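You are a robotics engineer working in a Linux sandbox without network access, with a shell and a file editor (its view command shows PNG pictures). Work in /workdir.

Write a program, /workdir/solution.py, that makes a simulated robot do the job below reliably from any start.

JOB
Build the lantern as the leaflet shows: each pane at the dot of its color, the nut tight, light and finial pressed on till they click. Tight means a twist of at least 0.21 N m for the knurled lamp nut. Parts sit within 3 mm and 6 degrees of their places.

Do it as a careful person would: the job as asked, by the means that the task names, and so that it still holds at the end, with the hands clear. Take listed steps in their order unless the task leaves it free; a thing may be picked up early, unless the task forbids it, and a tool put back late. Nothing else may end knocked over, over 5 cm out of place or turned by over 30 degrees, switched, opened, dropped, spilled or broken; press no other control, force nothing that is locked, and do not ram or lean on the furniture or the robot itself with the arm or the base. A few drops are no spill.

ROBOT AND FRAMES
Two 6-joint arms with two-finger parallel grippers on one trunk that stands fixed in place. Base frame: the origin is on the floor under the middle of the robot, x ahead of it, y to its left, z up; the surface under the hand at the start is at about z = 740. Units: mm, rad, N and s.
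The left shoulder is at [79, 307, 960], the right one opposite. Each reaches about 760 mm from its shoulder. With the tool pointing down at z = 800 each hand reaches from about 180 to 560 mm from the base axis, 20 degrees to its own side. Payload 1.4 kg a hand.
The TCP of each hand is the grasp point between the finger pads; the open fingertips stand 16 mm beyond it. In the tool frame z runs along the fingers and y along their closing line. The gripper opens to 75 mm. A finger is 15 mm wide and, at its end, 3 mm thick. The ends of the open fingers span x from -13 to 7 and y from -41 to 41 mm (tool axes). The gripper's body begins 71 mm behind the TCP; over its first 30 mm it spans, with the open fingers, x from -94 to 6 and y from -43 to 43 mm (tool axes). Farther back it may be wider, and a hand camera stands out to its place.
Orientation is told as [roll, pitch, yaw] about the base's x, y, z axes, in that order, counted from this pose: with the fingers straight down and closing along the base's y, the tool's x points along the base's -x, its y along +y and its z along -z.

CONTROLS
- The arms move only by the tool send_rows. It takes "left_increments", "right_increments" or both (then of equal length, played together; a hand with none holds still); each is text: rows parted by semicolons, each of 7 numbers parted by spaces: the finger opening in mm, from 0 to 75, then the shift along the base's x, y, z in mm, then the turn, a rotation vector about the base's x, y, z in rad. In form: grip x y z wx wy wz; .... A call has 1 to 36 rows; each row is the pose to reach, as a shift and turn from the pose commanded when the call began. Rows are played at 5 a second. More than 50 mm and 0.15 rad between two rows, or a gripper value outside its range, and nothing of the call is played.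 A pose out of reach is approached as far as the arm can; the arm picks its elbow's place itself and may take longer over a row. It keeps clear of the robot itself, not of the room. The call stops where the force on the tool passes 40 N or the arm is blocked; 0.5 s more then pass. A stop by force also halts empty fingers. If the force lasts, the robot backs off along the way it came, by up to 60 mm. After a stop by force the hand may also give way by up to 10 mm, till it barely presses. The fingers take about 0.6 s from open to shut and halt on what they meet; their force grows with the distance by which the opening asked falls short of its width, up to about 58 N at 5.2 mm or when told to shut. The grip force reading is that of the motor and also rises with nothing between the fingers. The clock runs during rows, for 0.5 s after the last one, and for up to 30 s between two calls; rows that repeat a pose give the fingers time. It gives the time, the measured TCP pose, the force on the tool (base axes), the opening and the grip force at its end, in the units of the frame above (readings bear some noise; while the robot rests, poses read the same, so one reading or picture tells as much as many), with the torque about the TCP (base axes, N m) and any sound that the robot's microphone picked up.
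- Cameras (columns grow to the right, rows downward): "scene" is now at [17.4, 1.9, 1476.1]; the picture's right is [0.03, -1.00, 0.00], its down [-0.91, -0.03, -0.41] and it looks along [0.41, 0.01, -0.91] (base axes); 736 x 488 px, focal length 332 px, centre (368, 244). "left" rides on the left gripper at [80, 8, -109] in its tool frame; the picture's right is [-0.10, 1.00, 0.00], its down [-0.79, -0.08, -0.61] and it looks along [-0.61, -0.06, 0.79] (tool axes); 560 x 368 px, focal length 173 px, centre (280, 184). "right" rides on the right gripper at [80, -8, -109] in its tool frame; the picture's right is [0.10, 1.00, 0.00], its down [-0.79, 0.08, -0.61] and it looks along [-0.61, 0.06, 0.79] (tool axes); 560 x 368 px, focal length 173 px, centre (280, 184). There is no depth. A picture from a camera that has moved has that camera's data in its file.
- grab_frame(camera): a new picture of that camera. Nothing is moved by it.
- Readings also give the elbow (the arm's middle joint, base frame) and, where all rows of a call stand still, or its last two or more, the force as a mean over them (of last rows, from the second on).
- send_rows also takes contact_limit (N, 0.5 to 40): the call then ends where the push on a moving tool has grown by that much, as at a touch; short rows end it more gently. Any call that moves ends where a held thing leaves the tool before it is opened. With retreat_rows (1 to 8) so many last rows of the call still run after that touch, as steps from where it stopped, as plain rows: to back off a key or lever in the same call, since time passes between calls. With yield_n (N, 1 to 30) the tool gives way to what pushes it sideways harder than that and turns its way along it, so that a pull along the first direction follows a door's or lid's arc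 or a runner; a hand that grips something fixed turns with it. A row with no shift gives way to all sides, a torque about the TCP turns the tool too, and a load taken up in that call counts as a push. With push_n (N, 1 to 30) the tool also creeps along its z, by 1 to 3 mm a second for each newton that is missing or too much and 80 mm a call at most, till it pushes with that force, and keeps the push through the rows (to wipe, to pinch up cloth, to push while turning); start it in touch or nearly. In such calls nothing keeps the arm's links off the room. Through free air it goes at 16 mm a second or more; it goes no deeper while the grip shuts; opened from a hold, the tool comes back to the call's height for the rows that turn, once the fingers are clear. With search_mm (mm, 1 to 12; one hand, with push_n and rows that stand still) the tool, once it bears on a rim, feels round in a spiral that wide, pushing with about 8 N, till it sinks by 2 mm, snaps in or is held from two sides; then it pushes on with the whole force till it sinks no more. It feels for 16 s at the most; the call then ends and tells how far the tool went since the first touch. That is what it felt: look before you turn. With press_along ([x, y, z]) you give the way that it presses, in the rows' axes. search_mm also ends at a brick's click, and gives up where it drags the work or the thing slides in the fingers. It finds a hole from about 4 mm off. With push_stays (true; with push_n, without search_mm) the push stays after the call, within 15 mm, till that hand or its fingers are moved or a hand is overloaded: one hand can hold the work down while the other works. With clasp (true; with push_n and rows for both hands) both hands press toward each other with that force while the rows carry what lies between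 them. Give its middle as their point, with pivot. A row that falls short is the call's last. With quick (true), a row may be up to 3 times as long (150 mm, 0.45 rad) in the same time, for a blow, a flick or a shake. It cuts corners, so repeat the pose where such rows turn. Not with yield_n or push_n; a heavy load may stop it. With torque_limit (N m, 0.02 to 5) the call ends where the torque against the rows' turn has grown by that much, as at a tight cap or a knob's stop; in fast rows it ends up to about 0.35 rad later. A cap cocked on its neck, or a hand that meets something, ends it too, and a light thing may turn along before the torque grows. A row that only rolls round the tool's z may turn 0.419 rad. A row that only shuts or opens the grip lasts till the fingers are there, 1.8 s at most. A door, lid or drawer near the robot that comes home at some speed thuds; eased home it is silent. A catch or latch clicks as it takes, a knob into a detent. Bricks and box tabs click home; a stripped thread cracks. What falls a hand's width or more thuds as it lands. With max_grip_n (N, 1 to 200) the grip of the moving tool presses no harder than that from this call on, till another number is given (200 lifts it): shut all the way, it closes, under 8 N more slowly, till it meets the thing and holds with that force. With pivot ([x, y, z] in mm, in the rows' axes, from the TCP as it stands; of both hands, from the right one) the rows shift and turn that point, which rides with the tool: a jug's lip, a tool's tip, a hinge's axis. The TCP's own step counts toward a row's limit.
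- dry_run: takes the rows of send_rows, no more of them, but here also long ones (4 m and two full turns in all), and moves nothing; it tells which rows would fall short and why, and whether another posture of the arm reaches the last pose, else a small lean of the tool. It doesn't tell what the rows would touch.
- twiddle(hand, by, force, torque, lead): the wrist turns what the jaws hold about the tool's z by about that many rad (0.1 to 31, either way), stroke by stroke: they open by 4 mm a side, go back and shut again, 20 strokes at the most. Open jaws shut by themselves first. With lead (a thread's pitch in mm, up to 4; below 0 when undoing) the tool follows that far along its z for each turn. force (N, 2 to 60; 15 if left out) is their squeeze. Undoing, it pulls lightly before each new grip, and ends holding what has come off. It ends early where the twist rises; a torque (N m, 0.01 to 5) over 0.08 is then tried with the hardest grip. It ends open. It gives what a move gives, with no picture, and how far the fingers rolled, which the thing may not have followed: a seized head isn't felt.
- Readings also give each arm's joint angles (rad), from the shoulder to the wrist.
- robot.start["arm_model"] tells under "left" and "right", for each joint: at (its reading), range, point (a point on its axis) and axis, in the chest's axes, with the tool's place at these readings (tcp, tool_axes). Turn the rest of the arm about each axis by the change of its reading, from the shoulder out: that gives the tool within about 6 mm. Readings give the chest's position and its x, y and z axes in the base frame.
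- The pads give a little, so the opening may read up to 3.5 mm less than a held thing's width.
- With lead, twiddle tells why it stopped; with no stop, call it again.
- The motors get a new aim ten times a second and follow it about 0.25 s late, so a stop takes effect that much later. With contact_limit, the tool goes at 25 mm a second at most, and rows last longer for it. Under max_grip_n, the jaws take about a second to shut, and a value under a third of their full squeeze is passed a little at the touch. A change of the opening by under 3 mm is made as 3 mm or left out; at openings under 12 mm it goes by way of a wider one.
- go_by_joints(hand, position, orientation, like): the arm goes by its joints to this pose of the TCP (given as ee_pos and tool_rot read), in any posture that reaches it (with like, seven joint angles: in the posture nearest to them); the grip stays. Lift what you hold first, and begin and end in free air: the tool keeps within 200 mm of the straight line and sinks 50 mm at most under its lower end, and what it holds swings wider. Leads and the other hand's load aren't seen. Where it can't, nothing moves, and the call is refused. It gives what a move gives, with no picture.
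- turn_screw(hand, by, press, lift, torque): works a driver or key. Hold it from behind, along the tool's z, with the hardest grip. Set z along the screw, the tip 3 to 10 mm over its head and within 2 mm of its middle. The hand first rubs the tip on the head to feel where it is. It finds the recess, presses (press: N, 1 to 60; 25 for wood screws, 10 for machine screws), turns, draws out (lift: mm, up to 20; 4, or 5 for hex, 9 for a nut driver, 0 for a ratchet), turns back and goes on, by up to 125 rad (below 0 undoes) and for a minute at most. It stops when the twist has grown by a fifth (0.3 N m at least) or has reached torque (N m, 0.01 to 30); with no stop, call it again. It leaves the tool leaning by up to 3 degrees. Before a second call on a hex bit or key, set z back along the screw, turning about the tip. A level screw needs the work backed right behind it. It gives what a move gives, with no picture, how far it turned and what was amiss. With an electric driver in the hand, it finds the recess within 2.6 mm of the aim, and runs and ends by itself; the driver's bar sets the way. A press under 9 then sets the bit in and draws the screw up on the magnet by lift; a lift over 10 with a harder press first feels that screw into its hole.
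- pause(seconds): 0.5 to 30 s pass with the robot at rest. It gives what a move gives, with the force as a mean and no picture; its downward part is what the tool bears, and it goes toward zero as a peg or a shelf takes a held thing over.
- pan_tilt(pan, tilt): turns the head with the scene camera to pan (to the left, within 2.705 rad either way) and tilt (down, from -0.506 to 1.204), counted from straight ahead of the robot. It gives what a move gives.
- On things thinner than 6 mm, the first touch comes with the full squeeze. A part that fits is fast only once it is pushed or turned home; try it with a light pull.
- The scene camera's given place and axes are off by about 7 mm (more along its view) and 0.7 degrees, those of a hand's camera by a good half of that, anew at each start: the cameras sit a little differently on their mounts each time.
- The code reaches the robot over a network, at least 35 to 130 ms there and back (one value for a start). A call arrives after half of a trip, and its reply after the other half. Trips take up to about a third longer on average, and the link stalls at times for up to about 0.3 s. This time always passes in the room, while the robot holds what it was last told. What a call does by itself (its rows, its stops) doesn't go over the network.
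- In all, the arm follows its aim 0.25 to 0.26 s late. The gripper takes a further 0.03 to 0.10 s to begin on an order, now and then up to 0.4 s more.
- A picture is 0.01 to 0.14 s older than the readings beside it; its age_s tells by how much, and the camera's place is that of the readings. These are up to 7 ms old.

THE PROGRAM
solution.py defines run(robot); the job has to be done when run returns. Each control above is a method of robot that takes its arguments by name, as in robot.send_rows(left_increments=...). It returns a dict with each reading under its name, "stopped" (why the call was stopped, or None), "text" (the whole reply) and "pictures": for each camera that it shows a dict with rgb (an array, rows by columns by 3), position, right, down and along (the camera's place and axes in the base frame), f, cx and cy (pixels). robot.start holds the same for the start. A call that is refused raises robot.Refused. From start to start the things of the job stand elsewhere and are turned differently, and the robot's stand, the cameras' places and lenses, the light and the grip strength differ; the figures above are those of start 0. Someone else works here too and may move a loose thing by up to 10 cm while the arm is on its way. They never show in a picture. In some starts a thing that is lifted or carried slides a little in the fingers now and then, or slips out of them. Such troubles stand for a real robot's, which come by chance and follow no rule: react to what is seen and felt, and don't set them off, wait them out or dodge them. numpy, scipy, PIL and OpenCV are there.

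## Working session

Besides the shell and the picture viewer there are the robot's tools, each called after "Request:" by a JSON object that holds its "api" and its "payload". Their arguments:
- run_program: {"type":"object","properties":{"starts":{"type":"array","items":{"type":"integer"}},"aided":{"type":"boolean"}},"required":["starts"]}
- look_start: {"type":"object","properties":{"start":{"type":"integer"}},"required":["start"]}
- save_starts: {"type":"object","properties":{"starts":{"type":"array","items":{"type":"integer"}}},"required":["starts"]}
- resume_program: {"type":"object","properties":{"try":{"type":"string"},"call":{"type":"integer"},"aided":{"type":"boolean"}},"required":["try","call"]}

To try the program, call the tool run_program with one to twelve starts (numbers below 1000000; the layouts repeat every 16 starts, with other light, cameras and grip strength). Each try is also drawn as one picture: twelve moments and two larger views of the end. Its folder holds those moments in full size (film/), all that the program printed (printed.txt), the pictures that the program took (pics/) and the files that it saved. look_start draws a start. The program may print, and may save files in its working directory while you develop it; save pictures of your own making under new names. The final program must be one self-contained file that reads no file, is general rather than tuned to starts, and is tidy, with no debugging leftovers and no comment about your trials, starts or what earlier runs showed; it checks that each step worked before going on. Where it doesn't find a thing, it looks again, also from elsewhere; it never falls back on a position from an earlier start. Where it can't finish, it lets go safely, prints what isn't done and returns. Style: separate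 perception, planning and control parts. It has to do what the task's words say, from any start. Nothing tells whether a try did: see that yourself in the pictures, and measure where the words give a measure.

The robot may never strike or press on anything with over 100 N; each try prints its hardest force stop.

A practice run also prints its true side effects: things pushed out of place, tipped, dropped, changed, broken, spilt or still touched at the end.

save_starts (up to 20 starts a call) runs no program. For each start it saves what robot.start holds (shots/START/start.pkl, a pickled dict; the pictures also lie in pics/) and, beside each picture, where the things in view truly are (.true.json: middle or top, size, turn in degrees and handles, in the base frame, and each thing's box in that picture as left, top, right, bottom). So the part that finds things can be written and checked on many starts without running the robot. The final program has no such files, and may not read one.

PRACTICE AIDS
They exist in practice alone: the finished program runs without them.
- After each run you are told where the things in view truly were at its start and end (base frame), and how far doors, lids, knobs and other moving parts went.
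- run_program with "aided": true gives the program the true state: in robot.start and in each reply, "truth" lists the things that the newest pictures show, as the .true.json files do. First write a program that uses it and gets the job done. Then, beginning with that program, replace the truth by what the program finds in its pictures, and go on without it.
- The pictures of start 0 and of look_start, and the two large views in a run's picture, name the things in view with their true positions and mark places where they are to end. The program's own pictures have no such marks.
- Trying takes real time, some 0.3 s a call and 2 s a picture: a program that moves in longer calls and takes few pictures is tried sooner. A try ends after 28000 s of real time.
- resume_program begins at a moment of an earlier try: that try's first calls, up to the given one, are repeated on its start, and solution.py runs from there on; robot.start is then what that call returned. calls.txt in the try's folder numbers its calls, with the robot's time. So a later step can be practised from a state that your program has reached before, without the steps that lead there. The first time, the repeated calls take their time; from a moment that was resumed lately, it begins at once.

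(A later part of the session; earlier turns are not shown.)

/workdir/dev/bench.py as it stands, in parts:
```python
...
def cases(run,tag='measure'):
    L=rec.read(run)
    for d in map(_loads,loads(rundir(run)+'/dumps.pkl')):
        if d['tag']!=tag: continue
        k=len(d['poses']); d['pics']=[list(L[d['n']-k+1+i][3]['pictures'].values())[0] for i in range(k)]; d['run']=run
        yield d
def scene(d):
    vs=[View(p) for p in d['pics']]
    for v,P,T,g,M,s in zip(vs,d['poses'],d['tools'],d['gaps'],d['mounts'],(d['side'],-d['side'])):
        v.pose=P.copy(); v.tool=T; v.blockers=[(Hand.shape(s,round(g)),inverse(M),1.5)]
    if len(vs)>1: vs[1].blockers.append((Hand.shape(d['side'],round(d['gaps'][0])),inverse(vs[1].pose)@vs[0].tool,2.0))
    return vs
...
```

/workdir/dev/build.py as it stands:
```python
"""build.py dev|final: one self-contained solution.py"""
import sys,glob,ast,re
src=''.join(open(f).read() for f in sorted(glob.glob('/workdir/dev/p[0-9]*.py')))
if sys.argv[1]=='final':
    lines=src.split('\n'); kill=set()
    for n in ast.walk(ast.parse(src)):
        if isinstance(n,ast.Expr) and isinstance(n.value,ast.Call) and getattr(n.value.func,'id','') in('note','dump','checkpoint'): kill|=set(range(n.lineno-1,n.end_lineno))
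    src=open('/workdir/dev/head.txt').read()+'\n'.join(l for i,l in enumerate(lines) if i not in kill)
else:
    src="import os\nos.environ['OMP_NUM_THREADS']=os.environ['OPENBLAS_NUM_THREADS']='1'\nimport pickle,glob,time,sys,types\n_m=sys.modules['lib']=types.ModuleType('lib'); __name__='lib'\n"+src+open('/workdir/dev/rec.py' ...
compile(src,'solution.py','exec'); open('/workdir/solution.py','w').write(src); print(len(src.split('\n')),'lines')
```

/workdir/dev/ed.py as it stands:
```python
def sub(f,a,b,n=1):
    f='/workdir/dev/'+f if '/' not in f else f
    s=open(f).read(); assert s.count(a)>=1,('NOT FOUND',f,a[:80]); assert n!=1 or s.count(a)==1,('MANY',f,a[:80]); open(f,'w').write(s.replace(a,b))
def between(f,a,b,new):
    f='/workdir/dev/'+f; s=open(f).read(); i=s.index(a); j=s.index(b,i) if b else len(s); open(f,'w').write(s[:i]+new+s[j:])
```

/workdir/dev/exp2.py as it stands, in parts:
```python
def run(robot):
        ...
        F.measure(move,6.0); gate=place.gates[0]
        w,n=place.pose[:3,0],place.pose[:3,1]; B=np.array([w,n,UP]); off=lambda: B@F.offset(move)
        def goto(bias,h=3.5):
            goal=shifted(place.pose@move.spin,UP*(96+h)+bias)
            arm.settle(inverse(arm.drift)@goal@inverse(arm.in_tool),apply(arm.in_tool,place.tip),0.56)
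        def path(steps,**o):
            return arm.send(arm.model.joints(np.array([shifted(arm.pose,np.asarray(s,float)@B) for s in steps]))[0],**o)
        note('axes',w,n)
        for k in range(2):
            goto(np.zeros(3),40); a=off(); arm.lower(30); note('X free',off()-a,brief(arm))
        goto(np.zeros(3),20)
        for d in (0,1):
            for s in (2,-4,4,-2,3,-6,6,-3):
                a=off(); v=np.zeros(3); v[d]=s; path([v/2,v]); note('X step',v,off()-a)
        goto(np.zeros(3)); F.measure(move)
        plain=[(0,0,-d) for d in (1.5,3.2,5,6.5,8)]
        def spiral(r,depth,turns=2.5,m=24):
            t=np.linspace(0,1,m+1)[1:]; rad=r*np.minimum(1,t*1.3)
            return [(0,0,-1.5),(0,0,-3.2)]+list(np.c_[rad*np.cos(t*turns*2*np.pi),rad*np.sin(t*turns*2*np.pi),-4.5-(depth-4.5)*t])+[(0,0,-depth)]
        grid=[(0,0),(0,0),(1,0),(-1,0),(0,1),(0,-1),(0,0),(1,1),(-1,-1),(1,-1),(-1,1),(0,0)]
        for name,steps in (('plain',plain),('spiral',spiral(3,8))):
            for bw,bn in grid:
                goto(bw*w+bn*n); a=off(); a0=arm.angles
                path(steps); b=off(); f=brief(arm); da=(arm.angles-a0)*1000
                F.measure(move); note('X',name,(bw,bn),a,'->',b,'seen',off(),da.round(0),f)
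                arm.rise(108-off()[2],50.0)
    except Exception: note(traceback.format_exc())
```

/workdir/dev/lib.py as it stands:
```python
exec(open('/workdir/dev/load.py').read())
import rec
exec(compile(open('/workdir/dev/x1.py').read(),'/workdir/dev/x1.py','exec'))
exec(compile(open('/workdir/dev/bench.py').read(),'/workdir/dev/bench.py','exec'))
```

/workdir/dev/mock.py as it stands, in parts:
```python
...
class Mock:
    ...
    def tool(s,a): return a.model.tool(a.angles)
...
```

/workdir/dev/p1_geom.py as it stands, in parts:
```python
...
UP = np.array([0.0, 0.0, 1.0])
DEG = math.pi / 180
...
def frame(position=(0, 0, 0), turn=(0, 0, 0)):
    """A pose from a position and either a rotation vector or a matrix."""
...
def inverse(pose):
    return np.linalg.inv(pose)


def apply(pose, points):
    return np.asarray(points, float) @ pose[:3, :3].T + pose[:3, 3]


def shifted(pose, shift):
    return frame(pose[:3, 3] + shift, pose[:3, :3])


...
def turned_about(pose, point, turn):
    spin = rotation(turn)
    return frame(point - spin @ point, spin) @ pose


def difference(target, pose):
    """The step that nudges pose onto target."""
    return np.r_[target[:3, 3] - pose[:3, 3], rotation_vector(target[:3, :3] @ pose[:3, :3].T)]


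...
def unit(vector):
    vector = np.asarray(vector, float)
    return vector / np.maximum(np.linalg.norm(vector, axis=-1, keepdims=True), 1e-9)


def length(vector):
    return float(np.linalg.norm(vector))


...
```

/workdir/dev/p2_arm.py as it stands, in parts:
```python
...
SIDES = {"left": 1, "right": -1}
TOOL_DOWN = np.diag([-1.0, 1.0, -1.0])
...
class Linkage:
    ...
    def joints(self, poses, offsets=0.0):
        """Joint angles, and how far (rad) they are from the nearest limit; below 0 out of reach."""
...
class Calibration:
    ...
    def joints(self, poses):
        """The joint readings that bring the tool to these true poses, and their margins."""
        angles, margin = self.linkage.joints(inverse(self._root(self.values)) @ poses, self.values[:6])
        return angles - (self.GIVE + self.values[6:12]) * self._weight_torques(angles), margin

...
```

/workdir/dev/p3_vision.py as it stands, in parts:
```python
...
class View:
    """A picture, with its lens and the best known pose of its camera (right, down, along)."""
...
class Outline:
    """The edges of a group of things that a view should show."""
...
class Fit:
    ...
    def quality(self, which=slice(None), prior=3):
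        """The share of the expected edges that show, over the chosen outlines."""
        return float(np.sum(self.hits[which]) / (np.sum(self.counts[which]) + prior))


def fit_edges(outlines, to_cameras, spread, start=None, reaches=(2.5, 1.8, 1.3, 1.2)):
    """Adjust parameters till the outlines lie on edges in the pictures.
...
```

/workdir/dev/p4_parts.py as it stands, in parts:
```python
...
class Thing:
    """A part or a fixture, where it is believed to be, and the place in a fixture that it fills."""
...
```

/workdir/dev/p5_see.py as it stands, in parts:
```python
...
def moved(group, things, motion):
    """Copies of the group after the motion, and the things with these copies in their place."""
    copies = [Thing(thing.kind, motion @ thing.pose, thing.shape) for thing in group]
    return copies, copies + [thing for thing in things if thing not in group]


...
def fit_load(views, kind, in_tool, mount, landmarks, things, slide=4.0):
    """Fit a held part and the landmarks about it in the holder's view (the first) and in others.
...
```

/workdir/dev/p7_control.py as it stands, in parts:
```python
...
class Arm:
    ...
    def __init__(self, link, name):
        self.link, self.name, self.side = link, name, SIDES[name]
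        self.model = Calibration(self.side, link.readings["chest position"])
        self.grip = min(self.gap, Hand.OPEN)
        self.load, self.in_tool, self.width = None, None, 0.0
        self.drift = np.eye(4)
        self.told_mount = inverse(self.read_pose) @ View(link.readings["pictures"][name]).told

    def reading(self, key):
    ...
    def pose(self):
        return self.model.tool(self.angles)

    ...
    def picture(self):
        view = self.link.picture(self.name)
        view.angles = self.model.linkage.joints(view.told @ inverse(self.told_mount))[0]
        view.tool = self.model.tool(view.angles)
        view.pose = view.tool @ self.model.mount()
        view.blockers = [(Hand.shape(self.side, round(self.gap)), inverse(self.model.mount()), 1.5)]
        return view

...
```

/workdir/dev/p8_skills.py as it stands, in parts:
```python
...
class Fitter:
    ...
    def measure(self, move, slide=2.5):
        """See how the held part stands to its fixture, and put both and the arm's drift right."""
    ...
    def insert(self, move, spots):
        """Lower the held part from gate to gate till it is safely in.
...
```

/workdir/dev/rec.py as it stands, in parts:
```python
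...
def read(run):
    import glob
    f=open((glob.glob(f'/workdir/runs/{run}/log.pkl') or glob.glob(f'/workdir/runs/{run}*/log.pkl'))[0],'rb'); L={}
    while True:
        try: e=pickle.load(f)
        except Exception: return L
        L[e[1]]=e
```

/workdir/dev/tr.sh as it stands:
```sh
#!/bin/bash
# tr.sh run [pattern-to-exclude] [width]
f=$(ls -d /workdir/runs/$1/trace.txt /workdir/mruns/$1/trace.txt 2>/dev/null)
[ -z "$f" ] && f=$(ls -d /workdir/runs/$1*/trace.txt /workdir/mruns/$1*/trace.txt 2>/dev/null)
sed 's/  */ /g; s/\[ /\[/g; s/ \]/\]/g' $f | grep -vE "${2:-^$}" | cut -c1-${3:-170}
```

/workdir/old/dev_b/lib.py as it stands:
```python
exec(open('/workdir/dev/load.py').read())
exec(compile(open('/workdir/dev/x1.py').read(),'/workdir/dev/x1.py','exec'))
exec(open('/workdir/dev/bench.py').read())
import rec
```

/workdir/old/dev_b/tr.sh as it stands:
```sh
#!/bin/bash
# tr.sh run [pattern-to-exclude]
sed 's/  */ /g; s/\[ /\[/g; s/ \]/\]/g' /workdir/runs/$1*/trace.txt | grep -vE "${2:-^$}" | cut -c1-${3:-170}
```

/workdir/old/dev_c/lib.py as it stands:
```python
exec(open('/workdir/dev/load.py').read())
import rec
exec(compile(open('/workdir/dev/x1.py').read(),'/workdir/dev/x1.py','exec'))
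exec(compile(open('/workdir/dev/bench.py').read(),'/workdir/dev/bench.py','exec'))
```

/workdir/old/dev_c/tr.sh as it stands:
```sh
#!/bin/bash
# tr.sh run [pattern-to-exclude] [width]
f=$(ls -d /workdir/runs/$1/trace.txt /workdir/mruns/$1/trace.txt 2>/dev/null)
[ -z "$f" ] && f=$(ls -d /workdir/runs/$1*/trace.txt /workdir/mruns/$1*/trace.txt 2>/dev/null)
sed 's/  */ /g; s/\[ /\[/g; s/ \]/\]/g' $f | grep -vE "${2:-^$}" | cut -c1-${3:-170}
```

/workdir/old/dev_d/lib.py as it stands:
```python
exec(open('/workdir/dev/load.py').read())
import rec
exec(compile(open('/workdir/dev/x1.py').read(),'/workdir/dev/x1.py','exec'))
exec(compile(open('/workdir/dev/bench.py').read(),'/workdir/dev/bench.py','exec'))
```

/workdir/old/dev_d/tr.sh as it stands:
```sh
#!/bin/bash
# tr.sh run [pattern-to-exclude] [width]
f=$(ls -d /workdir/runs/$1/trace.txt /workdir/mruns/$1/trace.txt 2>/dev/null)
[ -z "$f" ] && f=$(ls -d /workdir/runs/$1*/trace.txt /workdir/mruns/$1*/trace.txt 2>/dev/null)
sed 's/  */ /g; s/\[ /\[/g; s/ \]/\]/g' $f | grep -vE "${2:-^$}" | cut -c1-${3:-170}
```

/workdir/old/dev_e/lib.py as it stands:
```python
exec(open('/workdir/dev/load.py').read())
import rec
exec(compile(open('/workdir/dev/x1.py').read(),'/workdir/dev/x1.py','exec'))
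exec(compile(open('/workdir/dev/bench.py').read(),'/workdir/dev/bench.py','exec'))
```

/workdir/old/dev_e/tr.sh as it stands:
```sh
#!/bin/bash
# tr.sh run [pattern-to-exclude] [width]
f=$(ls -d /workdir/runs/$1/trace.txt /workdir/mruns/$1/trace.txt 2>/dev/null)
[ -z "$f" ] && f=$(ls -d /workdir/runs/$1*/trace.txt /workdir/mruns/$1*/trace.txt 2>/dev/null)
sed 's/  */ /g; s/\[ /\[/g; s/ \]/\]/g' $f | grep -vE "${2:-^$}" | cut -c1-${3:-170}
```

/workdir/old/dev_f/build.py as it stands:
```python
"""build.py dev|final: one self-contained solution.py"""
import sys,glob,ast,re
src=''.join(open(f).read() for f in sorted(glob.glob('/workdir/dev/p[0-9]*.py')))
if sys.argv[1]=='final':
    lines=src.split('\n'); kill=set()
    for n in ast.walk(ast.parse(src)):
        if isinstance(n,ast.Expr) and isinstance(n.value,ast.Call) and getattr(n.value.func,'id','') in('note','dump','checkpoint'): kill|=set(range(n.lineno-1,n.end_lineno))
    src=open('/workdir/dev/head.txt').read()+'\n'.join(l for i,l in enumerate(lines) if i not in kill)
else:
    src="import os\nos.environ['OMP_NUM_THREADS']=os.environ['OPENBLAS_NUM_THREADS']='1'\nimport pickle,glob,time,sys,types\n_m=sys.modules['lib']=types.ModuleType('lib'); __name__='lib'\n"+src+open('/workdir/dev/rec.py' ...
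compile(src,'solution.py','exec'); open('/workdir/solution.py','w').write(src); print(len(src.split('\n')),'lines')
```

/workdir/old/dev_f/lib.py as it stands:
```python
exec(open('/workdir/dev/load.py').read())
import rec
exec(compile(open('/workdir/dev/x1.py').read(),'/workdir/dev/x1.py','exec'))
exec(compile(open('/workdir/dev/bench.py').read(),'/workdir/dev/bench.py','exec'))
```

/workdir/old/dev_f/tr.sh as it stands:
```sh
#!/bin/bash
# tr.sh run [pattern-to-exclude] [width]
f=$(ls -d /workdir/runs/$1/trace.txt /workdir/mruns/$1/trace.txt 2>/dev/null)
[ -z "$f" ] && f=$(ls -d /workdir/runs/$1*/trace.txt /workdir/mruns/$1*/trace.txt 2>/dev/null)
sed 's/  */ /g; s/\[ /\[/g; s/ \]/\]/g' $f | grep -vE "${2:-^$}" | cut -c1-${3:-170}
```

```bash
cd /workdir; cat > tmp/lean.py <<'E'
import sys,re; sys.path.insert(0,'/workdir/dev')
from lib import *
def leans(d):
    vs=scene(d); mount=d['mounts'][0]
    seen=fit_load(vs,d['kind'],d['in_tool'],mount,d['landmarks'],d['things'],d['slide'])
    held=Thing(d['kind'],seen.tool@seen.in_tool)
    lm,things=moved(d['landmarks'],d['things'],seen.slid)
    posts=sorted([t for t in lm if t.kind=='post'],key=lambda t:length((t.pose-held.pose)[:2,3]))[:2]
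    if len(posts)<2: return None
    base=lm[0]; c=(posts[0].pose[:3,3]+posts[1].pose[:3,3])/2; n=unit((c-base.pose[:3,3])*(1,1,0)); w=np.cross(UP,n); B=np.array([w,n,UP])
    posts.sort(key=lambda t:t.pose[:3,3]@w); out=[]
    for p in posts:
        outs=[Outline(v,[p],things+[held]) for v in vs]
        f=fit_edges(outs,lambda s:[inverse(v.pose)@turned_about(shifted(np.eye(4),np.r_[s[3:5],0]),p.pose[:3,3],s[:3]) for v in vs],(0.02,0.02,0.03,0.2,0.2),reaches=(1.8,1.3,1.2))
        M=turned_about(shifted(np.eye(4),np.r_[f.values[3:5],0]),p.pose[:3,3],f.values[:3]); top=apply(p.pose,UP*96)
        out.append((B@(apply(M,top)-top))[:2]); out.append([f.values[2]/DEG,f.quality()])
    return B@(held.pose[:3,3]-c),np.array(out).ravel()
if __name__=='__main__':
    np.set_printoptions(precision=2,suppress=True,linewidth=200)
    for d in cases(sys.argv[1]):
        if d['kind']=='pane' and len(d['poses'])>1 and int(sys.argv[2])<=d['n']<=int(sys.argv[3]):
            r=leans(d)
            if r: print(d['n'],*r)
E
python tmp/lean.py 035_start34 0 999; python tmp/lean.py 032_start34 250 360
```

```text
254 [  1.14   7.91 111.79] [-0.31  1.25 -0.01  0.58 -0.24  1.36  0.45  0.51]
289 [ -0.04   1.52 100.8 ] [0.35 0.6  0.76 0.66 0.38 0.54 0.17 0.52]
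293 [ 0.12  0.9  91.  ] [-0.31  0.44 -0.11  0.68 -0.18  0.28 -0.79  0.51]
301 [-3.91 -0.76 96.61] [-1.01  1.18  1.11  0.68  0.36 -0.65 -0.2   0.33]
310 [-2.81 -0.56 96.57] [-0.37  0.86  0.48  0.67 -0.35 -0.28  0.6   0.33]
318 [-6.75 -1.92 96.68] [-0.18 -1.04  0.39  0.22 -0.21 -0.45 -0.7   0.52]
328 [-4.56 -1.96 96.5 ] [-0.14 -0.69  1.25  0.23  0.16  0.04 -0.18  0.54]
335 [-6.6  -1.8  96.41] [ 0.11 -0.42  0.27  0.24 -0.05  0.07 -0.    0.54]
344 [-6.1  -1.84 96.47] [ 0.07 -0.46  0.61  0.23  0.02  0.02 -0.13  0.56]
352 [ 1.69  0.66 91.97] [-0.12  0.85  0.11  0.66  0.91  0.45  0.66  0.49]
358 [-5.86 -1.6  96.48] [-0.18 -0.61  0.56  0.23 -0.06 -0.11  0.19  0.54]
364 [-4.52 -1.29 96.54] [-0.15 -0.93  0.57  0.26 -0.05  0.05  0.08  0.56]
373 [-7.13 -2.36 96.44] [-0.19  0.44 -0.17  0.21 -0.13 -0.07 -0.22  0.53]
381 [-5.15 -0.81 96.6 ] [-0.29  0.2   0.39  0.24  0.21  0.23  0.23  0.53]
387 [-7.15 -4.42 96.55] [-0.06  0.08  0.4   0.2   0.03 -0.11 -0.19  0.54]
393 [ 1.3  -0.02 88.87] [ 0.06  0.22 -0.01  0.69  0.59  0.08  0.51  0.52]
400 [-7.18 -3.5  99.44] [-0.22  0.76  0.78  0.59  0.06 -0.12  0.43  0.26]
406 [-12.25  -3.47  98.8 ] [-0.25 -0.54  0.27  0.17 -0.15 -0.26 -0.51  0.55]
412 [-10.35  -3.95  98.77] [ 0.02 -0.36 -0.02  0.19  0.07  0.1  -0.41  0.53]
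419 [-9.62 -4.29 98.62] [-0.32  0.01 -0.23  0.17  0.17  0.02 -0.28  0.53]
426 [-0.59 -1.   86.76] [ 0.75  0.66  2.56  0.57 -0.43  0.49  0.02  0.32]
433 [-7.47 -4.   98.59] [-0.31  0.06  0.89  0.21 -0.69 -0.08 -1.2   0.53]
439 [-9.97 -2.69 98.54] [-0.35  0.05 -0.33  0.15 -0.06  0.12 -0.52  0.56]
447 [-6.79 -2.26 99.2 ] [ 0.07 -0.17 -1.32  0.28  0.02  0.08  0.37  0.22]
457 [-11.61  -4.11  98.91] [ 0.07 -0.15  0.52  0.18  0.   -0.04  0.12  0.56]
464 [-10.37  -4.58  98.83] [-0.01 -0.47  0.01  0.18  0.07 -0.12  0.53  0.55]
254 [  1.08   6.4  112.83] [-0.1   1.08 -0.05  0.6  -0.09  1.28  0.18  0.52]
258 [ -0.21   1.26 101.11] [ 0.    0.53  0.43  0.66  0.1   0.27 -0.46  0.52]
263 [-11.13  -7.53  97.83] [ 0.08  0.06 -0.53  0.21  1.16 -0.39  1.1   0.52]
270 [ -1.23   2.91 100.59] [-0.88  0.97 -0.48  0.63 -0.65  0.4  -1.18  0.49]
275 [ 0.02  2.09 98.83] [-0.2   0.5   0.06  0.69  0.04  0.15 -0.32  0.5 ]
280 [-14.96  -4.31  97.72] [ 0.07  0.29  0.27  0.19  0.82 -0.25  1.36  0.52]
283 [-14.64  -4.76  98.22] [ 0.46 -1.03 -0.67  0.26 -0.19  0.66 -0.41  0.56]
287 [-1.38  3.55 99.63] [-1.27  1.1  -0.8   0.57 -0.89  0.53 -0.89  0.52]
291 [  0.82   1.84 100.32] [-0.2   0.45  0.18  0.66  0.16  0.2   0.02  0.52]
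296 [-16.09  -6.5   97.77] [-0.18  1.31  0.03  0.2   0.62 -0.46  1.09  0.54]
300 [-2.32  2.39 99.  ] [ 0.74 -0.63 -0.09  0.3  -0.8   0.25 -1.38  0.52]
306 [-0.61  1.26 99.55] [-0.16  0.1  -0.22  0.25  0.32 -0.06  0.07  0.57]
311 [-15.63  -3.58  97.5 ] [-0.05 -1.45 -0.02  0.25  0.68 -0.08  0.56  0.56]
315 [ -0.7    2.92 100.52] [-1.06  0.87 -0.14  0.62 -0.5   0.29 -0.52  0.52]
319 [  0.79   2.73 100.42] [-0.37  0.55  0.15  0.67  0.02  0.2   0.37  0.49]
324 [-16.02  -6.68  96.65] [-0.4   0.45 -0.13  0.23  0.63 -0.43  0.82  0.58]
328 [-0.57  1.9  99.71] [-0.94  0.96 -0.38  0.64 -0.48  0.56  0.1   0.53]
334 [ 0.23  1.71 99.07] [-0.61  0.37  0.3   0.66 -0.08  0.08 -0.1   0.5 ]
339 [-14.32  -7.19  97.16] [ 0.18  1.22  0.31  0.21  0.49 -0.36  1.01  0.54]
343 [-1.48  2.03 99.23] [ 0.87 -0.15 -0.25  0.28 -0.48  0.16 -0.57  0.54]
346 [-1.3   3.2  99.42] [ 0.16  0.29 -0.17  0.24 -0.27  0.37 -0.09  0.53]
351 [  0.28   1.79 100.19] [ 1.14 -0.91 -0.32  0.3  -0.03  0.13 -0.13  0.54]
356 [-10.19  -4.23  98.46] [ 0.43 -0.66 -0.63  0.33  0.76 -0.56  1.42  0.53]
```

```bash
cd /workdir; cat > tmp/a8.py <<'E'
import sys; sys.path.insert(0,'/workdir/dev')
from lib import *
np.set_printoptions(precision=2,suppress=True,linewidth=200)
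R=rec.read('032_start34'); print(R[274][3].keys(), R[274][3]['text'][:300]); print({k:v for k,v in R[274][3]['pictures']['right'].items() if k!='rgb'})
def rp(r,h): return frame(r[h+'_ee_pos'], Rotation.from_euler("xyz", r[h+'_tool_rot']).as_matrix() @ TOOL_DOWN)
M={h:inverse(rp(R[0][3],h))@View(R[0][3]['pictures'][h]).told for h in SIDES}
last=R[0][3]
for n in range(1,330):
    name,_,kw,r=R[n]
    if name!='grab_frame': last=r; continue
    h=kw['camera']
    if h=='scene' or n<200: continue
    T=View(r['pictures'][h]).told@inverse(M[h]); d=difference(T,rp(last,h)); print(n,h,d[:3],d[3:]*1000,r['pictures'][h].get('age_s'))
E
python tmp/a8.py | head -50
```

```text
dict_keys(['stopped', 'text', 'taken', 'pictures']) taken
{'position': array([ 373.4, -121.5, 1003.5]), 'right': array([-0.99, -0.12, -0.02]), 'down': array([-0.07,  0.44,  0.89]), 'along': array([-0.1 ,  0.89, -0.45]), 'f': 173.2, 'cx': 280.0, 'cy': 184.0, 'age_s': 0.04}
200 left [-0.7   0.15  0.08] [-0.59 -0.44 -0.06] 0.019
205 left [-0.68  0.3  -0.14] [-0.34  0.12  0.12] 0.03
206 right [-1.16 -0.38  0.48] [ 1.27 -0.4   0.16] 0.045
212 left [-0.41 -0.19  0.02] [-0.55  0.21 -0.02] 0.033
213 right [-1.22 -0.41  0.48] [ 0.78  0.24 -0.3 ] 0.036
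217 left [-0.61  0.25  0.11] [-0.81 -1.01 -0.65] 0.02
218 right [-1.19 -0.32  0.47] [ 0.68  0.24 -0.52] 0.035
220 left [-0.6  -0.12 -0.17] [-1.23 -0.82 -0.21] 0.049
222 left [-0.76 -0.03  0.16] [-0.56 -1.04  0.04] 0.019
227 left [-0.58  0.28  0.1 ] [-1.89  0.38 -0.88] 0.026
228 right [-1.7  -0.2   0.35] [-0.21  0.34 -0.79] 0.042
232 left [-0.51  0.26  0.21] [-2.58 -0.28 -0.25] 0.049
233 right [-1.69 -0.3   0.19] [ 0.06  0.13 -0.88] 0.032
237 left [-0.6   0.31  0.36] [-0.23  1.71 -1.35] 0.023
238 right [-1.67 -0.22  0.27] [-0.05  0.29 -1.05] 0.048
243 left [-0.81  0.29  0.17] [-1.19  1.85 -1.25] 0.041
244 right [-1.5  -0.55  0.37] [ 0.74  0.27 -0.02] 0.033
246 right [-0.69  0.17  0.47] [-1.03 -0.35  0.48] 0.017
248 right [-0.73  0.    0.31] [ 0.12 -1.24  0.19] 0.037
253 right [-1.62 -0.21  0.21] [2.45 0.55 0.16] 0.05
254 left [-0.91  0.4   0.37] [-1.33  1.12 -1.84] 0.042
257 right [-1.6  -0.49  0.52] [ 2.63  1.08 -0.74] 0.019
258 left [-0.89  0.41  0.45] [-1.05  1.41 -1.64] 0.043
262 right [-1.66 -0.17  0.53] [ 0.5   0.45 -1.25] 0.045
263 left [-0.82  0.45  0.39] [-2.09  0.11 -1.12] 0.046
269 right [-1.72 -0.06  0.42] [ 0.41 -0.01  0.51] 0.046
270 left [-0.91  0.45  0.36] [-1.83  0.12 -1.07] 0.038
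274 right [-1.55 -0.34  0.73] [1.78 1.34 0.53] 0.04
275 left [-0.91  0.45  0.45] [-1.78  0.12 -1.06] 0.031
279 right [-1.54 -0.28  0.61] [1.54 0.29 0.08] 0.039
280 left [-0.85  0.43  0.47] [-0.27  0.69  0.6 ] 0.041
282 right [-1.63 -0.28  0.56] [1.24 0.18 0.18] 0.022
283 left [-0.52  0.02  0.06] [-0.29 -0.47  2.07] 0.044
286 right [-1.58 -0.56  0.26] [0.85 0.46 0.22] 0.034
287 left [-0.81 -0.09  0.07] [0.14 0.35 0.98] 0.046
290 right [-1.54  0.07  0.67] [0.62 1.44 0.36] 0.049
291 left [-0.91 -0.19  0.11] [-0.17  0.   -1.05] 0.041
295 right [-1.74 -0.49  0.43] [0.82 0.85 0.07] 0.024
296 left [-0.84 -0.18  0.11] [ 0.39 -1.03  0.22] 0.025
299 right [-1.87 -0.2   0.64] [ 1.29 -0.1  -0.52] 0.02
300 left [-0.74 -0.09 -0.29] [ 0.3  -1.04 -1.95] 0.044
305 right [-1.82 -0.06  0.31] [ 1.81  0.87 -0.05] 0.025
306 left [-0.74 -0.08 -0.29] [ 0.1  -1.08 -1.84] 0.026
310 right [-1.76  0.16  0.5 ] [2.05 0.33 0.22] 0.047
311 left [-0.73 -0.02 -0.28] [ 0.14 -1.21 -2.17] 0.049
314 right [-1.51 -0.22  0.54] [ 1.14  0.61 -0.71] 0.047
315 left [-0.74  0.09 -0.18] [ 0.53 -0.89 -0.37] 0.038
318 right [-1.57 -0.12  0.38] [ 2.77 -0.6   0.2 ] 0.039
```

```bash
cd /workdir; cat > tmp/a8.py <<'E'
import sys; sys.path.insert(0,'/workdir/dev')
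from lib import *
np.set_printoptions(precision=2,suppress=True,linewidth=200)
def rp(r,h): return frame(r[h+'_ee_pos'], Rotation.from_euler("xyz", r[h+'_tool_rot']).as_matrix() @ TOOL_DOWN)
for run in sys.argv[1:]:
    R=rec.read(run); last=R[0][3]; D={h:[] for h in SIDES}
    for n in sorted(R):
        name,_,kw,r=R[n]
        if name!='grab_frame': last=r; continue
        h=kw['camera']
        if h!='scene': D[h].append((n,rp(last,h),np.array(r['pictures'][h]['position'])))
    for h,d in D.items():
        A=np.vstack([np.c_[T[:3,:3],np.eye(3)] for n,T,p in d]); b=np.concatenate([p-T[:3,3] for n,T,p in d])
        x=np.linalg.lstsq(A,b,rcond=None)[0]; res=(A@x-b).reshape(-1,3); e=np.linalg.norm(res,axis=1)
        x0=np.linalg.lstsq(A[:,:3],b,rcond=None)[0]; e0=np.linalg.norm((A[:,:3]@x0-b).reshape(-1,3),axis=1)
        print(run,h,len(d),x,'res',np.percentile(e,[50,90,100]),'rigid',np.percentile(e0,[50,90,100]),[(d[i][0],e[i].round(1)) for i in np.argsort(-e)[:4]])
E
python tmp/a8.py 032_start34 032_start31 032_start32 032_start35 032_start28 032_start29 032_start30 | sed 's/np.float64//g'
```

```text
032_start34 left 182 [  80.14    7.84 -109.33   -0.28    0.17   -0.86] res [0.28 0.45 0.77] rigid [0.48 0.75 1.18] [(88, (0.8)), (17, (0.7)), (280, (0.7)), (334, (0.7))]
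032_start34 right 151 [  80.14   -7.86 -109.26   -0.86   -0.69   -0.86] res [0.25 0.4  0.7 ] rigid [0.65 1.   2.64] [(407, (0.7)), (383, (0.6)), (35, (0.5)), (100, (0.5))]
032_start31 left 93 [  80.11    7.9  -109.34    0.03    0.22   -0.71] res [0.26 0.4  0.52] rigid [0.33 0.54 0.76] [(247, (0.5)), (170, (0.5)), (316, (0.5)), (153, (0.5))]
032_start31 right 127 [  80.1    -7.86 -109.32   -0.81    0.45   -0.78] res [0.26 0.42 1.08] rigid [0.75 1.3  1.87] [(451, (1.1)), (181, (0.7)), (528, (0.6)), (388, (0.6))]
032_start32 left 142 [  80.03    7.89 -109.38   -0.22   -0.24   -0.82] res [0.26 0.47 1.16] rigid [0.35 0.63 0.96] [(570, (1.2)), (607, (0.8)), (605, (0.7)), (551, (0.6))]
032_start32 right 127 [  80.1    -7.81 -109.32    0.42   -0.88   -0.83] res [0.3  0.42 1.16] rigid [0.67 1.13 2.38] [(380, (1.2)), (43, (0.6)), (29, (0.6)), (158, (0.5))]
032_start35 left 159 [  80.17    7.87 -109.28   -0.16   -0.3    -0.83] res [0.27 0.42 1.79] rigid [0.36 0.57 1.92] [(276, (1.8)), (11, (0.7)), (15, (0.6)), (109, (0.6))]
032_start35 right 138 [  80.08   -7.83 -109.36    0.74   -0.76   -0.97] res [0.26 0.43 0.63] rigid [0.72 1.26 2.35] [(43, (0.6)), (94, (0.6)), (41, (0.6)), (495, (0.6))]
032_start28 left 97 [  80.14    7.89 -109.31    0.21   -0.02   -0.61] res [0.25 0.46 0.76] rigid [0.28 0.56 0.79] [(206, (0.8)), (11, (0.7)), (433, (0.7)), (13, (0.6))]
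032_start28 right 149 [  80.12   -7.83 -109.33    0.22    0.73   -0.66] res [0.28 0.44 0.7 ] rigid [0.54 0.93 1.4 ] [(155, (0.7)), (521, (0.7)), (104, (0.6)), (468, (0.6))]
032_start29 left 138 [  80.05    7.85 -109.44   -0.02   -0.23   -0.82] res [0.26 0.43 0.62] rigid [0.33 0.55 0.72] [(118, (0.6)), (555, (0.6)), (138, (0.6)), (123, (0.6))]
032_start29 right 117 [  80.03   -7.85 -109.42    0.83   -0.32   -0.84] res [0.26 0.43 0.65] rigid [0.46 1.05 1.31] [(101, (0.6)), (29, (0.6)), (113, (0.5)), (367, (0.5))]
032_start30 left 139 [  80.13    7.88 -109.31    0.05    0.23   -0.74] res [0.26 0.41 0.67] rigid [0.38 0.7  0.94] [(9, (0.7)), (151, (0.6)), (480, (0.6)), (171, (0.5))]
032_start30 right 119 [  80.1    -7.87 -109.35   -0.83    0.48   -0.82] res [0.27 0.45 1.07] rigid [0.65 1.08 1.44] [(537, (1.1)), (47, (0.6)), (206, (0.6)), (619, (0.6))]
```

```bash
cd /workdir; grep -n "told" dev/*.py | grep -v "^dev/p3" | cut -c1-170; PYTHONPATH=dev python - <<'E'
from ed import *
sub('p7_control.py','''        self.told_mount = inverse(self.read_pose) @ View(link.readings["pictures"][name]).told
''','')
sub('p7_control.py','''        view.angles = self.model.linkage.joints(view.told @ inverse(self.told_mount))[0]
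        view.tool = self.model.tool(view.angles)
''','''        view.angles, view.tool = self.angles, self.pose
''')
sub('exp2.py',"for name,steps in (('plain',plain),('spiral',spiral(3,8))):","for name in ('plain','plain'):")
sub('exp2.py',"path(steps); b=off()","D=a[2]-92; path([(0,0,-d) for d in D*np.array([0.2,0.42,0.65,0.85,1])]); b=off()")
between('exp2.py',"        for k in range(2):\n            goto(np.zeros(3),40)","        goto(np.zeros(3)); F.measure","")
sub('exp2.py',"goto(bw*w+bn*n); a=off()","goto(bw*w+bn*n); F.measure(move); a=off()")
E
python dev/build.py dev exp2.py
```

```text
dev/geo.py:63:                a=A[c]; v.angles=a['model'].linkage.joints(v.told@inverse(a['told_mount']))[0]; v.tool=a['model'].tool(v.angles); v.pose=v.tool@a['model'].m
dev/mock.py:62:        s.head=View(st['pictures']['scene']).told; s.pan,s.tilt=st['head pan, tilt']; s.head0=(s.head,s.pan,s.tilt); s.head_err=np.r_[rng.normal(size=3)*(3
dev/mock.py:70:        if c=='scene': told=s.head; true=nudged(told,s.head_err); f,w,h=s.st['pictures']['scene']['f'],736,488
dev/mock.py:72:            a=s.arms[c]; told=a.read@Calibration.MOUNTS[a.side]; true=s.tool(a)@a.model.mount(); f,w,h=173.,560,368
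dev/mock.py:75:        return dict(rgb=rgb,position=told[:3,3],right=told[:3,0],down=told[:3,1],along=told[:3,2],f=f,cx=w/2,cy=h/2)
dev/p5b_find.py:17:    """A view's pixels by colour, told from the colour of the bare table."""
dev/p7_control.py:85:        self.told_mount = inverse(self.read_pose) @ View(link.readings["pictures"][name]).told
dev/p7_control.py:121:        view.angles = self.model.linkage.joints(view.told @ inverse(self.told_mount))[0]
2708 lines
```

Request:
{"api": "resume_program", "payload": {"try": "032_start34", "call": 244}}

```text
start 34: the program ran to its end; ended at 712 s after 246 calls; force stops 0; side effects: glow yellow is still touched; picture: runs/036_start34/film.png
truly, at the start (base frame, mm): diffuser tube middle [236.0, -234.0, 770.0], turned -177.0 degrees; lantern post middle [491.0, 266.0, 807.0], turned -98.0 degrees; lantern post middle [484.0, 218.0, 807.0], turned -98.0 degrees; lantern post middle [476.0, 171.0, 807.0], turned -98.0 degrees; lantern post middle [538.0, 259.0, 807.0], turned -98.0 degrees; lantern post middle [531.0, 211.0, 807.0], turned -98.0 degrees; lantern post middle [524.0, 164.0, 807.0], turned -98.0 degrees; red resin pane middle [452.0, -266.0, 793.0], turned 19.0 degrees; orange resin pane middle [420.0, -170.0, 793.0], turned 19.0 degrees; yellow resin pane middle [474.0, -330.0, 793.0], turned 19.0 degrees; green resin pane middle [442.0, -234.0, 793.0], turned 19.0 degrees; blue resin pane middle [463.0, -298.0, 793.0], turned 19.0 degrees; purple resin pane middle [431.0, -202.0, 793.0], turned 19.0 degrees; lantern roof middle [319.0, 281.0, 751.0], turned 162.0 degrees; roof cap middle [591.0, 22.0, 745.0], turned 167.0 degrees; resin bead middle [370.0, -415.0, 749.0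], turned 154.0 degrees
truly, at the end (base frame, mm): diffuser tube middle [417.0, 6.0, 810.0], turned -119.0 degrees; lantern post middle [476.0, 41.0, 807.0], turned -90.0 degrees; lantern post middle [475.0, -27.0, 807.0], turned -151.0 degrees; lantern post middle [416.0, -61.0, 807.0], turned -90.0 degrees; lantern post middle [358.0, 42.0, 807.0], turned -91.0 degrees; lantern post middle [358.0, -26.0, 807.0], turned -151.0 degrees; lantern post middle [418.0, 75.0, 807.0], turned -151.0 degrees; red resin pane middle [453.0, -266.0, 793.0], turned 19.0 degrees; orange resin pane middle [420.0, -170.0, 793.0], turned 19.0 degrees; yellow resin pane middle [361.0, 11.0, 916.0], turned 89.0 degrees; green resin pane middle [442.0, -234.0, 793.0], turned 19.0 degrees; blue resin pane middle [463.0, -298.0, 793.0], turned 19.0 degrees; purple resin pane middle [431.0, -202.0, 793.0], turned 19.0 degrees; lantern roof middle [319.0, 281.0, 751.0], turned 162.0 degrees; roof cap middle [591.0, 22.0, 745.0], turned 167.0 degrees; resin bead middle [370.0, -415.0, 749.0], turned 154.0 degrees
```

```bash
cd /workdir; dev/tr.sh 036_start34 'settle|fit |measure' 150
```

```text
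[244] go [('right', 2, 23)]
[246] aim pane 0.45 [736] [-6.24 0.26 -0.96 -0. -0. 0.01]
[246] own 0.56 [113] [-0.18 -0.03 -0.03 0. -0. -0.]
[248] aim pane 0.41 [699] [0.15 0.03 0.09 -0. 0. -0.]
[248] own 0.48 [113] [-0.12 0.02 -0.11 0. -0. -0.]
[250] shut [0.13 -1.04 -0.16] F [3.8 -0.4 4.] T [0.02 0.17 0.03] gap 3.2/56 
[251] go [('left', 2, 12), ('right', 3, 22)]
[254] axes [0. -1. 0.] [1. 0. 0.]
[267] X plain (0, 0) [-0.67 -0.53 99.72] -> [-0.35 0.21 91.63] seen [-0.14 0.2 91.69] [-2. 3. 27. -31. -0. 0.] F [-0.6 0.7 2.6] T [-0.02 0.14 -0.04] g
[276] X plain (0, 0) [0.13 0.22 100.67] -> [-4.000e-02 -1.600e-01 9.158e+01] seen [5.000e-02 2.900e-01 9.158e+01] [1. 2. 34. -36. -0. 1.] F [-1.3 0.7 
[285] X plain (1, 0) [1.14 -1.08 99.44] -> [1.37 -1.74 91.45] seen [1.81 -1.37 91.34] [0. 1. 31. -31. 1. 0.] F [1.6 1.7 2.3] T [-0.05 0.12 -0.06] gap 
[293] X plain (-1, 0) [-1.36 -0.51 99.49] -> [-1.07 -0.64 92.77] seen [-0.74 -0.36 92.66] [-0. 4. 20. -21. -0. -1.] F [-0.3 0.5 2.9] T [-0.03 0.14 -0.
[304] X plain (0, 1) [6.0000e-02 1.2400e+00 1.0089e+02] -> [-0.42 0.9 91.78] seen [9.000e-02 1.500e+00 9.234e+01] [1. 6. 27. -30. 1. -2.] F [-0.1 -0.5
[313] X plain (0, -1) [-0.46 -1.7 99.58] -> [-7.2 2.15 97.78] seen [-7.96 2.18 99.03] [1. -2. 16. -41. 8. 1.] F [2.3 3. 11.2] T [-0.31 -0.01 0.02] gap
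[324] X plain (0, 0) [1.030e+00 -7.000e-02 9.845e+01] -> [1.050e+00 4.000e-02 9.245e+01] seen [1.180e+00 8.000e-02 9.248e+01] [-0. 2. 21. -23. 0. -0.]
[332] X plain (1, 1) [0.77 0.5 99.25] -> [1.41 1.24 92.15] seen [2.12 1.35 92.02] [-2. 3. 24. -26. 1. -2.] F [-1.5 -1.2 2.] T [-0.04 0.1 -0.01] gap 3.
[342] X plain (-1, -1) [-1.35 -1.95 99.58] -> [-6.88 2.11 97.8] seen [-7.05 2.58 98.63] [-3. -8. 26. -46. 10. -0.] F [0.5 0.3 11.1] T [0.07 0.06 -0.05
[353] X plain (1, -1) [1.24 -0.86 98.64] -> [-5.32 2.72 97.1] seen [-6.02 3.28 98.86] [1. -3. 16. -38. 8. 0.] F [1.4 0.9 11.4] T [0.14 0.04 0.02] gap 
[363] X plain (-1, 1) [3.000e-02 6.500e-01 9.731e+01] -> [0.25 0.91 92.83] seen [3.000e-02 9.500e-01 9.297e+01] [-0. -0. 18. -20. -1. 1.] F [-0.6 0. 3
[373] X plain (0, 0) [0.35 0.39 99.78] -> [0.38 -0.7 90.79] seen [5.500e-01 1.000e-02 8.895e+01] [2. -1. 37. -37. -0. 2.] F [0. 1.1 2.8] T [-0.04 0.08
[383] X plain (0, 0) [-0.19 -0.72 99.46] -> [-5.32 1.72 96.29] seen [-5.51 1.58 96.62] [1. -4. 23. -40. 8. 1.] F [3.2 2.9 11.] T [-0.26 0.08 -0.04] ga
[392] X plain (0, 0) [0.99 0.47 99.93] -> [1.12 0.47 91.54] seen [1.14 0.5 91.08] [-0. 2. 30. -32. 0. -0.] F [-0.8 0.3 1.7] T [-0.05 0.1 -0.01] gap 3.
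[402] X plain (1, 0) [7.9000e-01 -9.0000e-02 1.0101e+02] -> [1.15 0.64 91.72] seen [1.18 0.69 91.7] [-2. 4. 31. -34. 0. -2.] F [-0.5 0.9 2.4] T [-0.04
[410] X plain (-1, 0) [-1.59 -0.38 100.12] -> [-3.94 0.87 95.76] seen [-4.39 0.66 96.61] [-1. -5. 28. -36. 5. 1.] F [-0.1 2.7 8.] T [-0.25 0.06 -0.02]
[419] X plain (0, 1) [1. 1.22 97.47] -> [-4.61 6.51 95.81] seen [-4.96 6.98 96.47] [1. -1. 13. -37. 1. -1.] F [3.8 2.4 10.6] T [0.05 -0.03 -0.05] gap 
[428] X plain (0, -1) [-0.41 -1.3 100.27] -> [-3.01 1.05 95.79] seen [-2.81 1.26 98.72] [-1. 1. 19. -31. 4. -1.] F [0.1 1.3 10.2] T [-0.26 0.09 -0.03]
[440] X plain (0, 0) [0.81 -0.58 98.51] -> [0.12 -0.61 92.62] seen [0.71 -0.14 90.65] [2. 3. 20. -23. -1. 1.] F [0. -0.5 2.9] T [-0.01 0.13 -0.01] gap
[449] X plain (1, 1) [1.27 1.02 99.24] -> [1.1 0.43 91.55] seen [1.38 0.96 91.5] [1. 1. 30. -31. -0. 1.] F [-1.3 0.9 2.4] T [-0.06 0.08 0.01] gap 3.2/
[460] X plain (-1, -1) [-1.62 -1.39 99.4] -> [-6.95 1.19 96.11] seen [-7.55 1.36 96.41] [-0. -1. 19. -37. 9. -0.] F [3. 1.9 10.6] T [-0.27 0.07 -0.03]
[468] X plain (1, -1) [1.64 -0.52 100.29] -> [1.37 0.1 92.49] seen [1.86 0.55 92.48] [-0. 5. 24. -29. 0. -0.] F [-0.3 0.5 3.2] T [-0.04 0.1 -0.04] gap
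[478] X plain (-1, 1) [-1.4000e+00 1.0000e-02 1.0009e+02] -> [-0.5 -0.67 91.99] seen [-0.61 -0.31 91.86] [0. -1. 33. -31. -2. 0.] F [0.8 0.5 2.4] T [-
[489] X plain (0, 0) [-0.92 -0.57 98.38] -> [-9.900e-01 -5.000e-02 9.328e+01] seen [-0.56 0.22 93.52] [-1. 3. 15. -19. 0. -1.] F [-0.1 0. 2.6] T [-0.0
```

```bash
cd /workdir; python tmp/blocks.py 031 032 | head -18; cat tmp/blocks.py
```

```text
('bead', '28') {'n': 23, 'felt': 11, 'feltok': 11}
('cap', '21') {'n': 17, 'felt': 5, 'feltok': 5}
('cap', '50') {'n': 28, 'felt': 6, 'feltok': 6}
('finial', '10') {'n': 25, 'felt': 4, 'feltok': 3}
('light', '139') {'n': 26, 'felt': 11, 'feltok': 9}
('light', '168') {'n': 24}
('nut', '34') {'n': 28, 'felt': 8, 'feltok': 8}
('nut', '6') {'n': 16, 'felt': 4, 'feltok': 4}
('pane', '18') {'n': 3}
('pane', '96') {'n': 200, 'felt': 62, 'feltok': 13}
('post', '16') {'n': 166, 'felt': 32, 'feltok': 4}
('post', '17') {'n': 4, 'felt': 4, 'feltok': 4}
('roof', '43') {'n': 17, 'felt': 13, 'feltok': 12}
('roof', '72') {'n': 27, 'felt': 7, 'feltok': 7}
('roof', '8') {'n': 4}
('tube', '152') {'n': 24, 'felt': 1, 'feltok': 1}
('tube', '6') {'n': 31, 'felt': 11, 'feltok': 4}
1_start17 653 bead left 1.51 tilt 25.0 g28 al [0.16 -0.12 0.94] sank [ 1.1 -0.1 25.4] felt [ 1.5  1.4 -1.3] ok
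import sys,re,glob,collections,numpy as np
S=collections.defaultdict(lambda:collections.Counter()); show=[]
for f in sorted(sum([glob.glob(f'/workdir/runs/{r}*/trace.txt') for r in sys.argv[1:]],[])):
    L=[re.sub(r' +',' ',l).replace('[ ','[') for l in open(f)]; kind=None
    for i,l in enumerate(L):
        if 'MOVE' in l: a=l.split(); kind=a[3]; desc=' '.join(a[3:8])
        m=re.match(r'\[(\d+)\] (\w+) \[([^\]]*)\]',l)
        if ' align ' in l: gate=l.split()[2]; al=l.split('[')[2].split(']')[0]
        if m and m[2]=='sank': S[kind,gate]['n']+=1; sank=np.array(m[3].split(),float)
        if m and m[2]=='felt':
            felt=np.array(m[3].split(),float); at=next((x for x in L[i:i+9] if ' at [' in x or 'TROUBLE' in x),'')
            ok=not any('blocked' in x or 'TROUBLE' in x for x in L[i:i+10][:next((k for k,x in enumerate(L[i:i+10]) if ' at [' in x),8)+2])
            S[kind,gate]['felt']+=1; S[kind,gate]['feltok']+=ok
            show.append(f"{f.split('/')[3][2:]} {m[1]} {desc} g{gate} al [{al}] sank {sank.round(1)} felt {felt.round(1)} {'ok' if ok else 'BLOCK '+at.strip()[6:40]}")
for k,v in sorted(S.items()): print(k,dict(v))
print('\n'.join(sorted(show,key=lambda s:s.split()[2])))
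```

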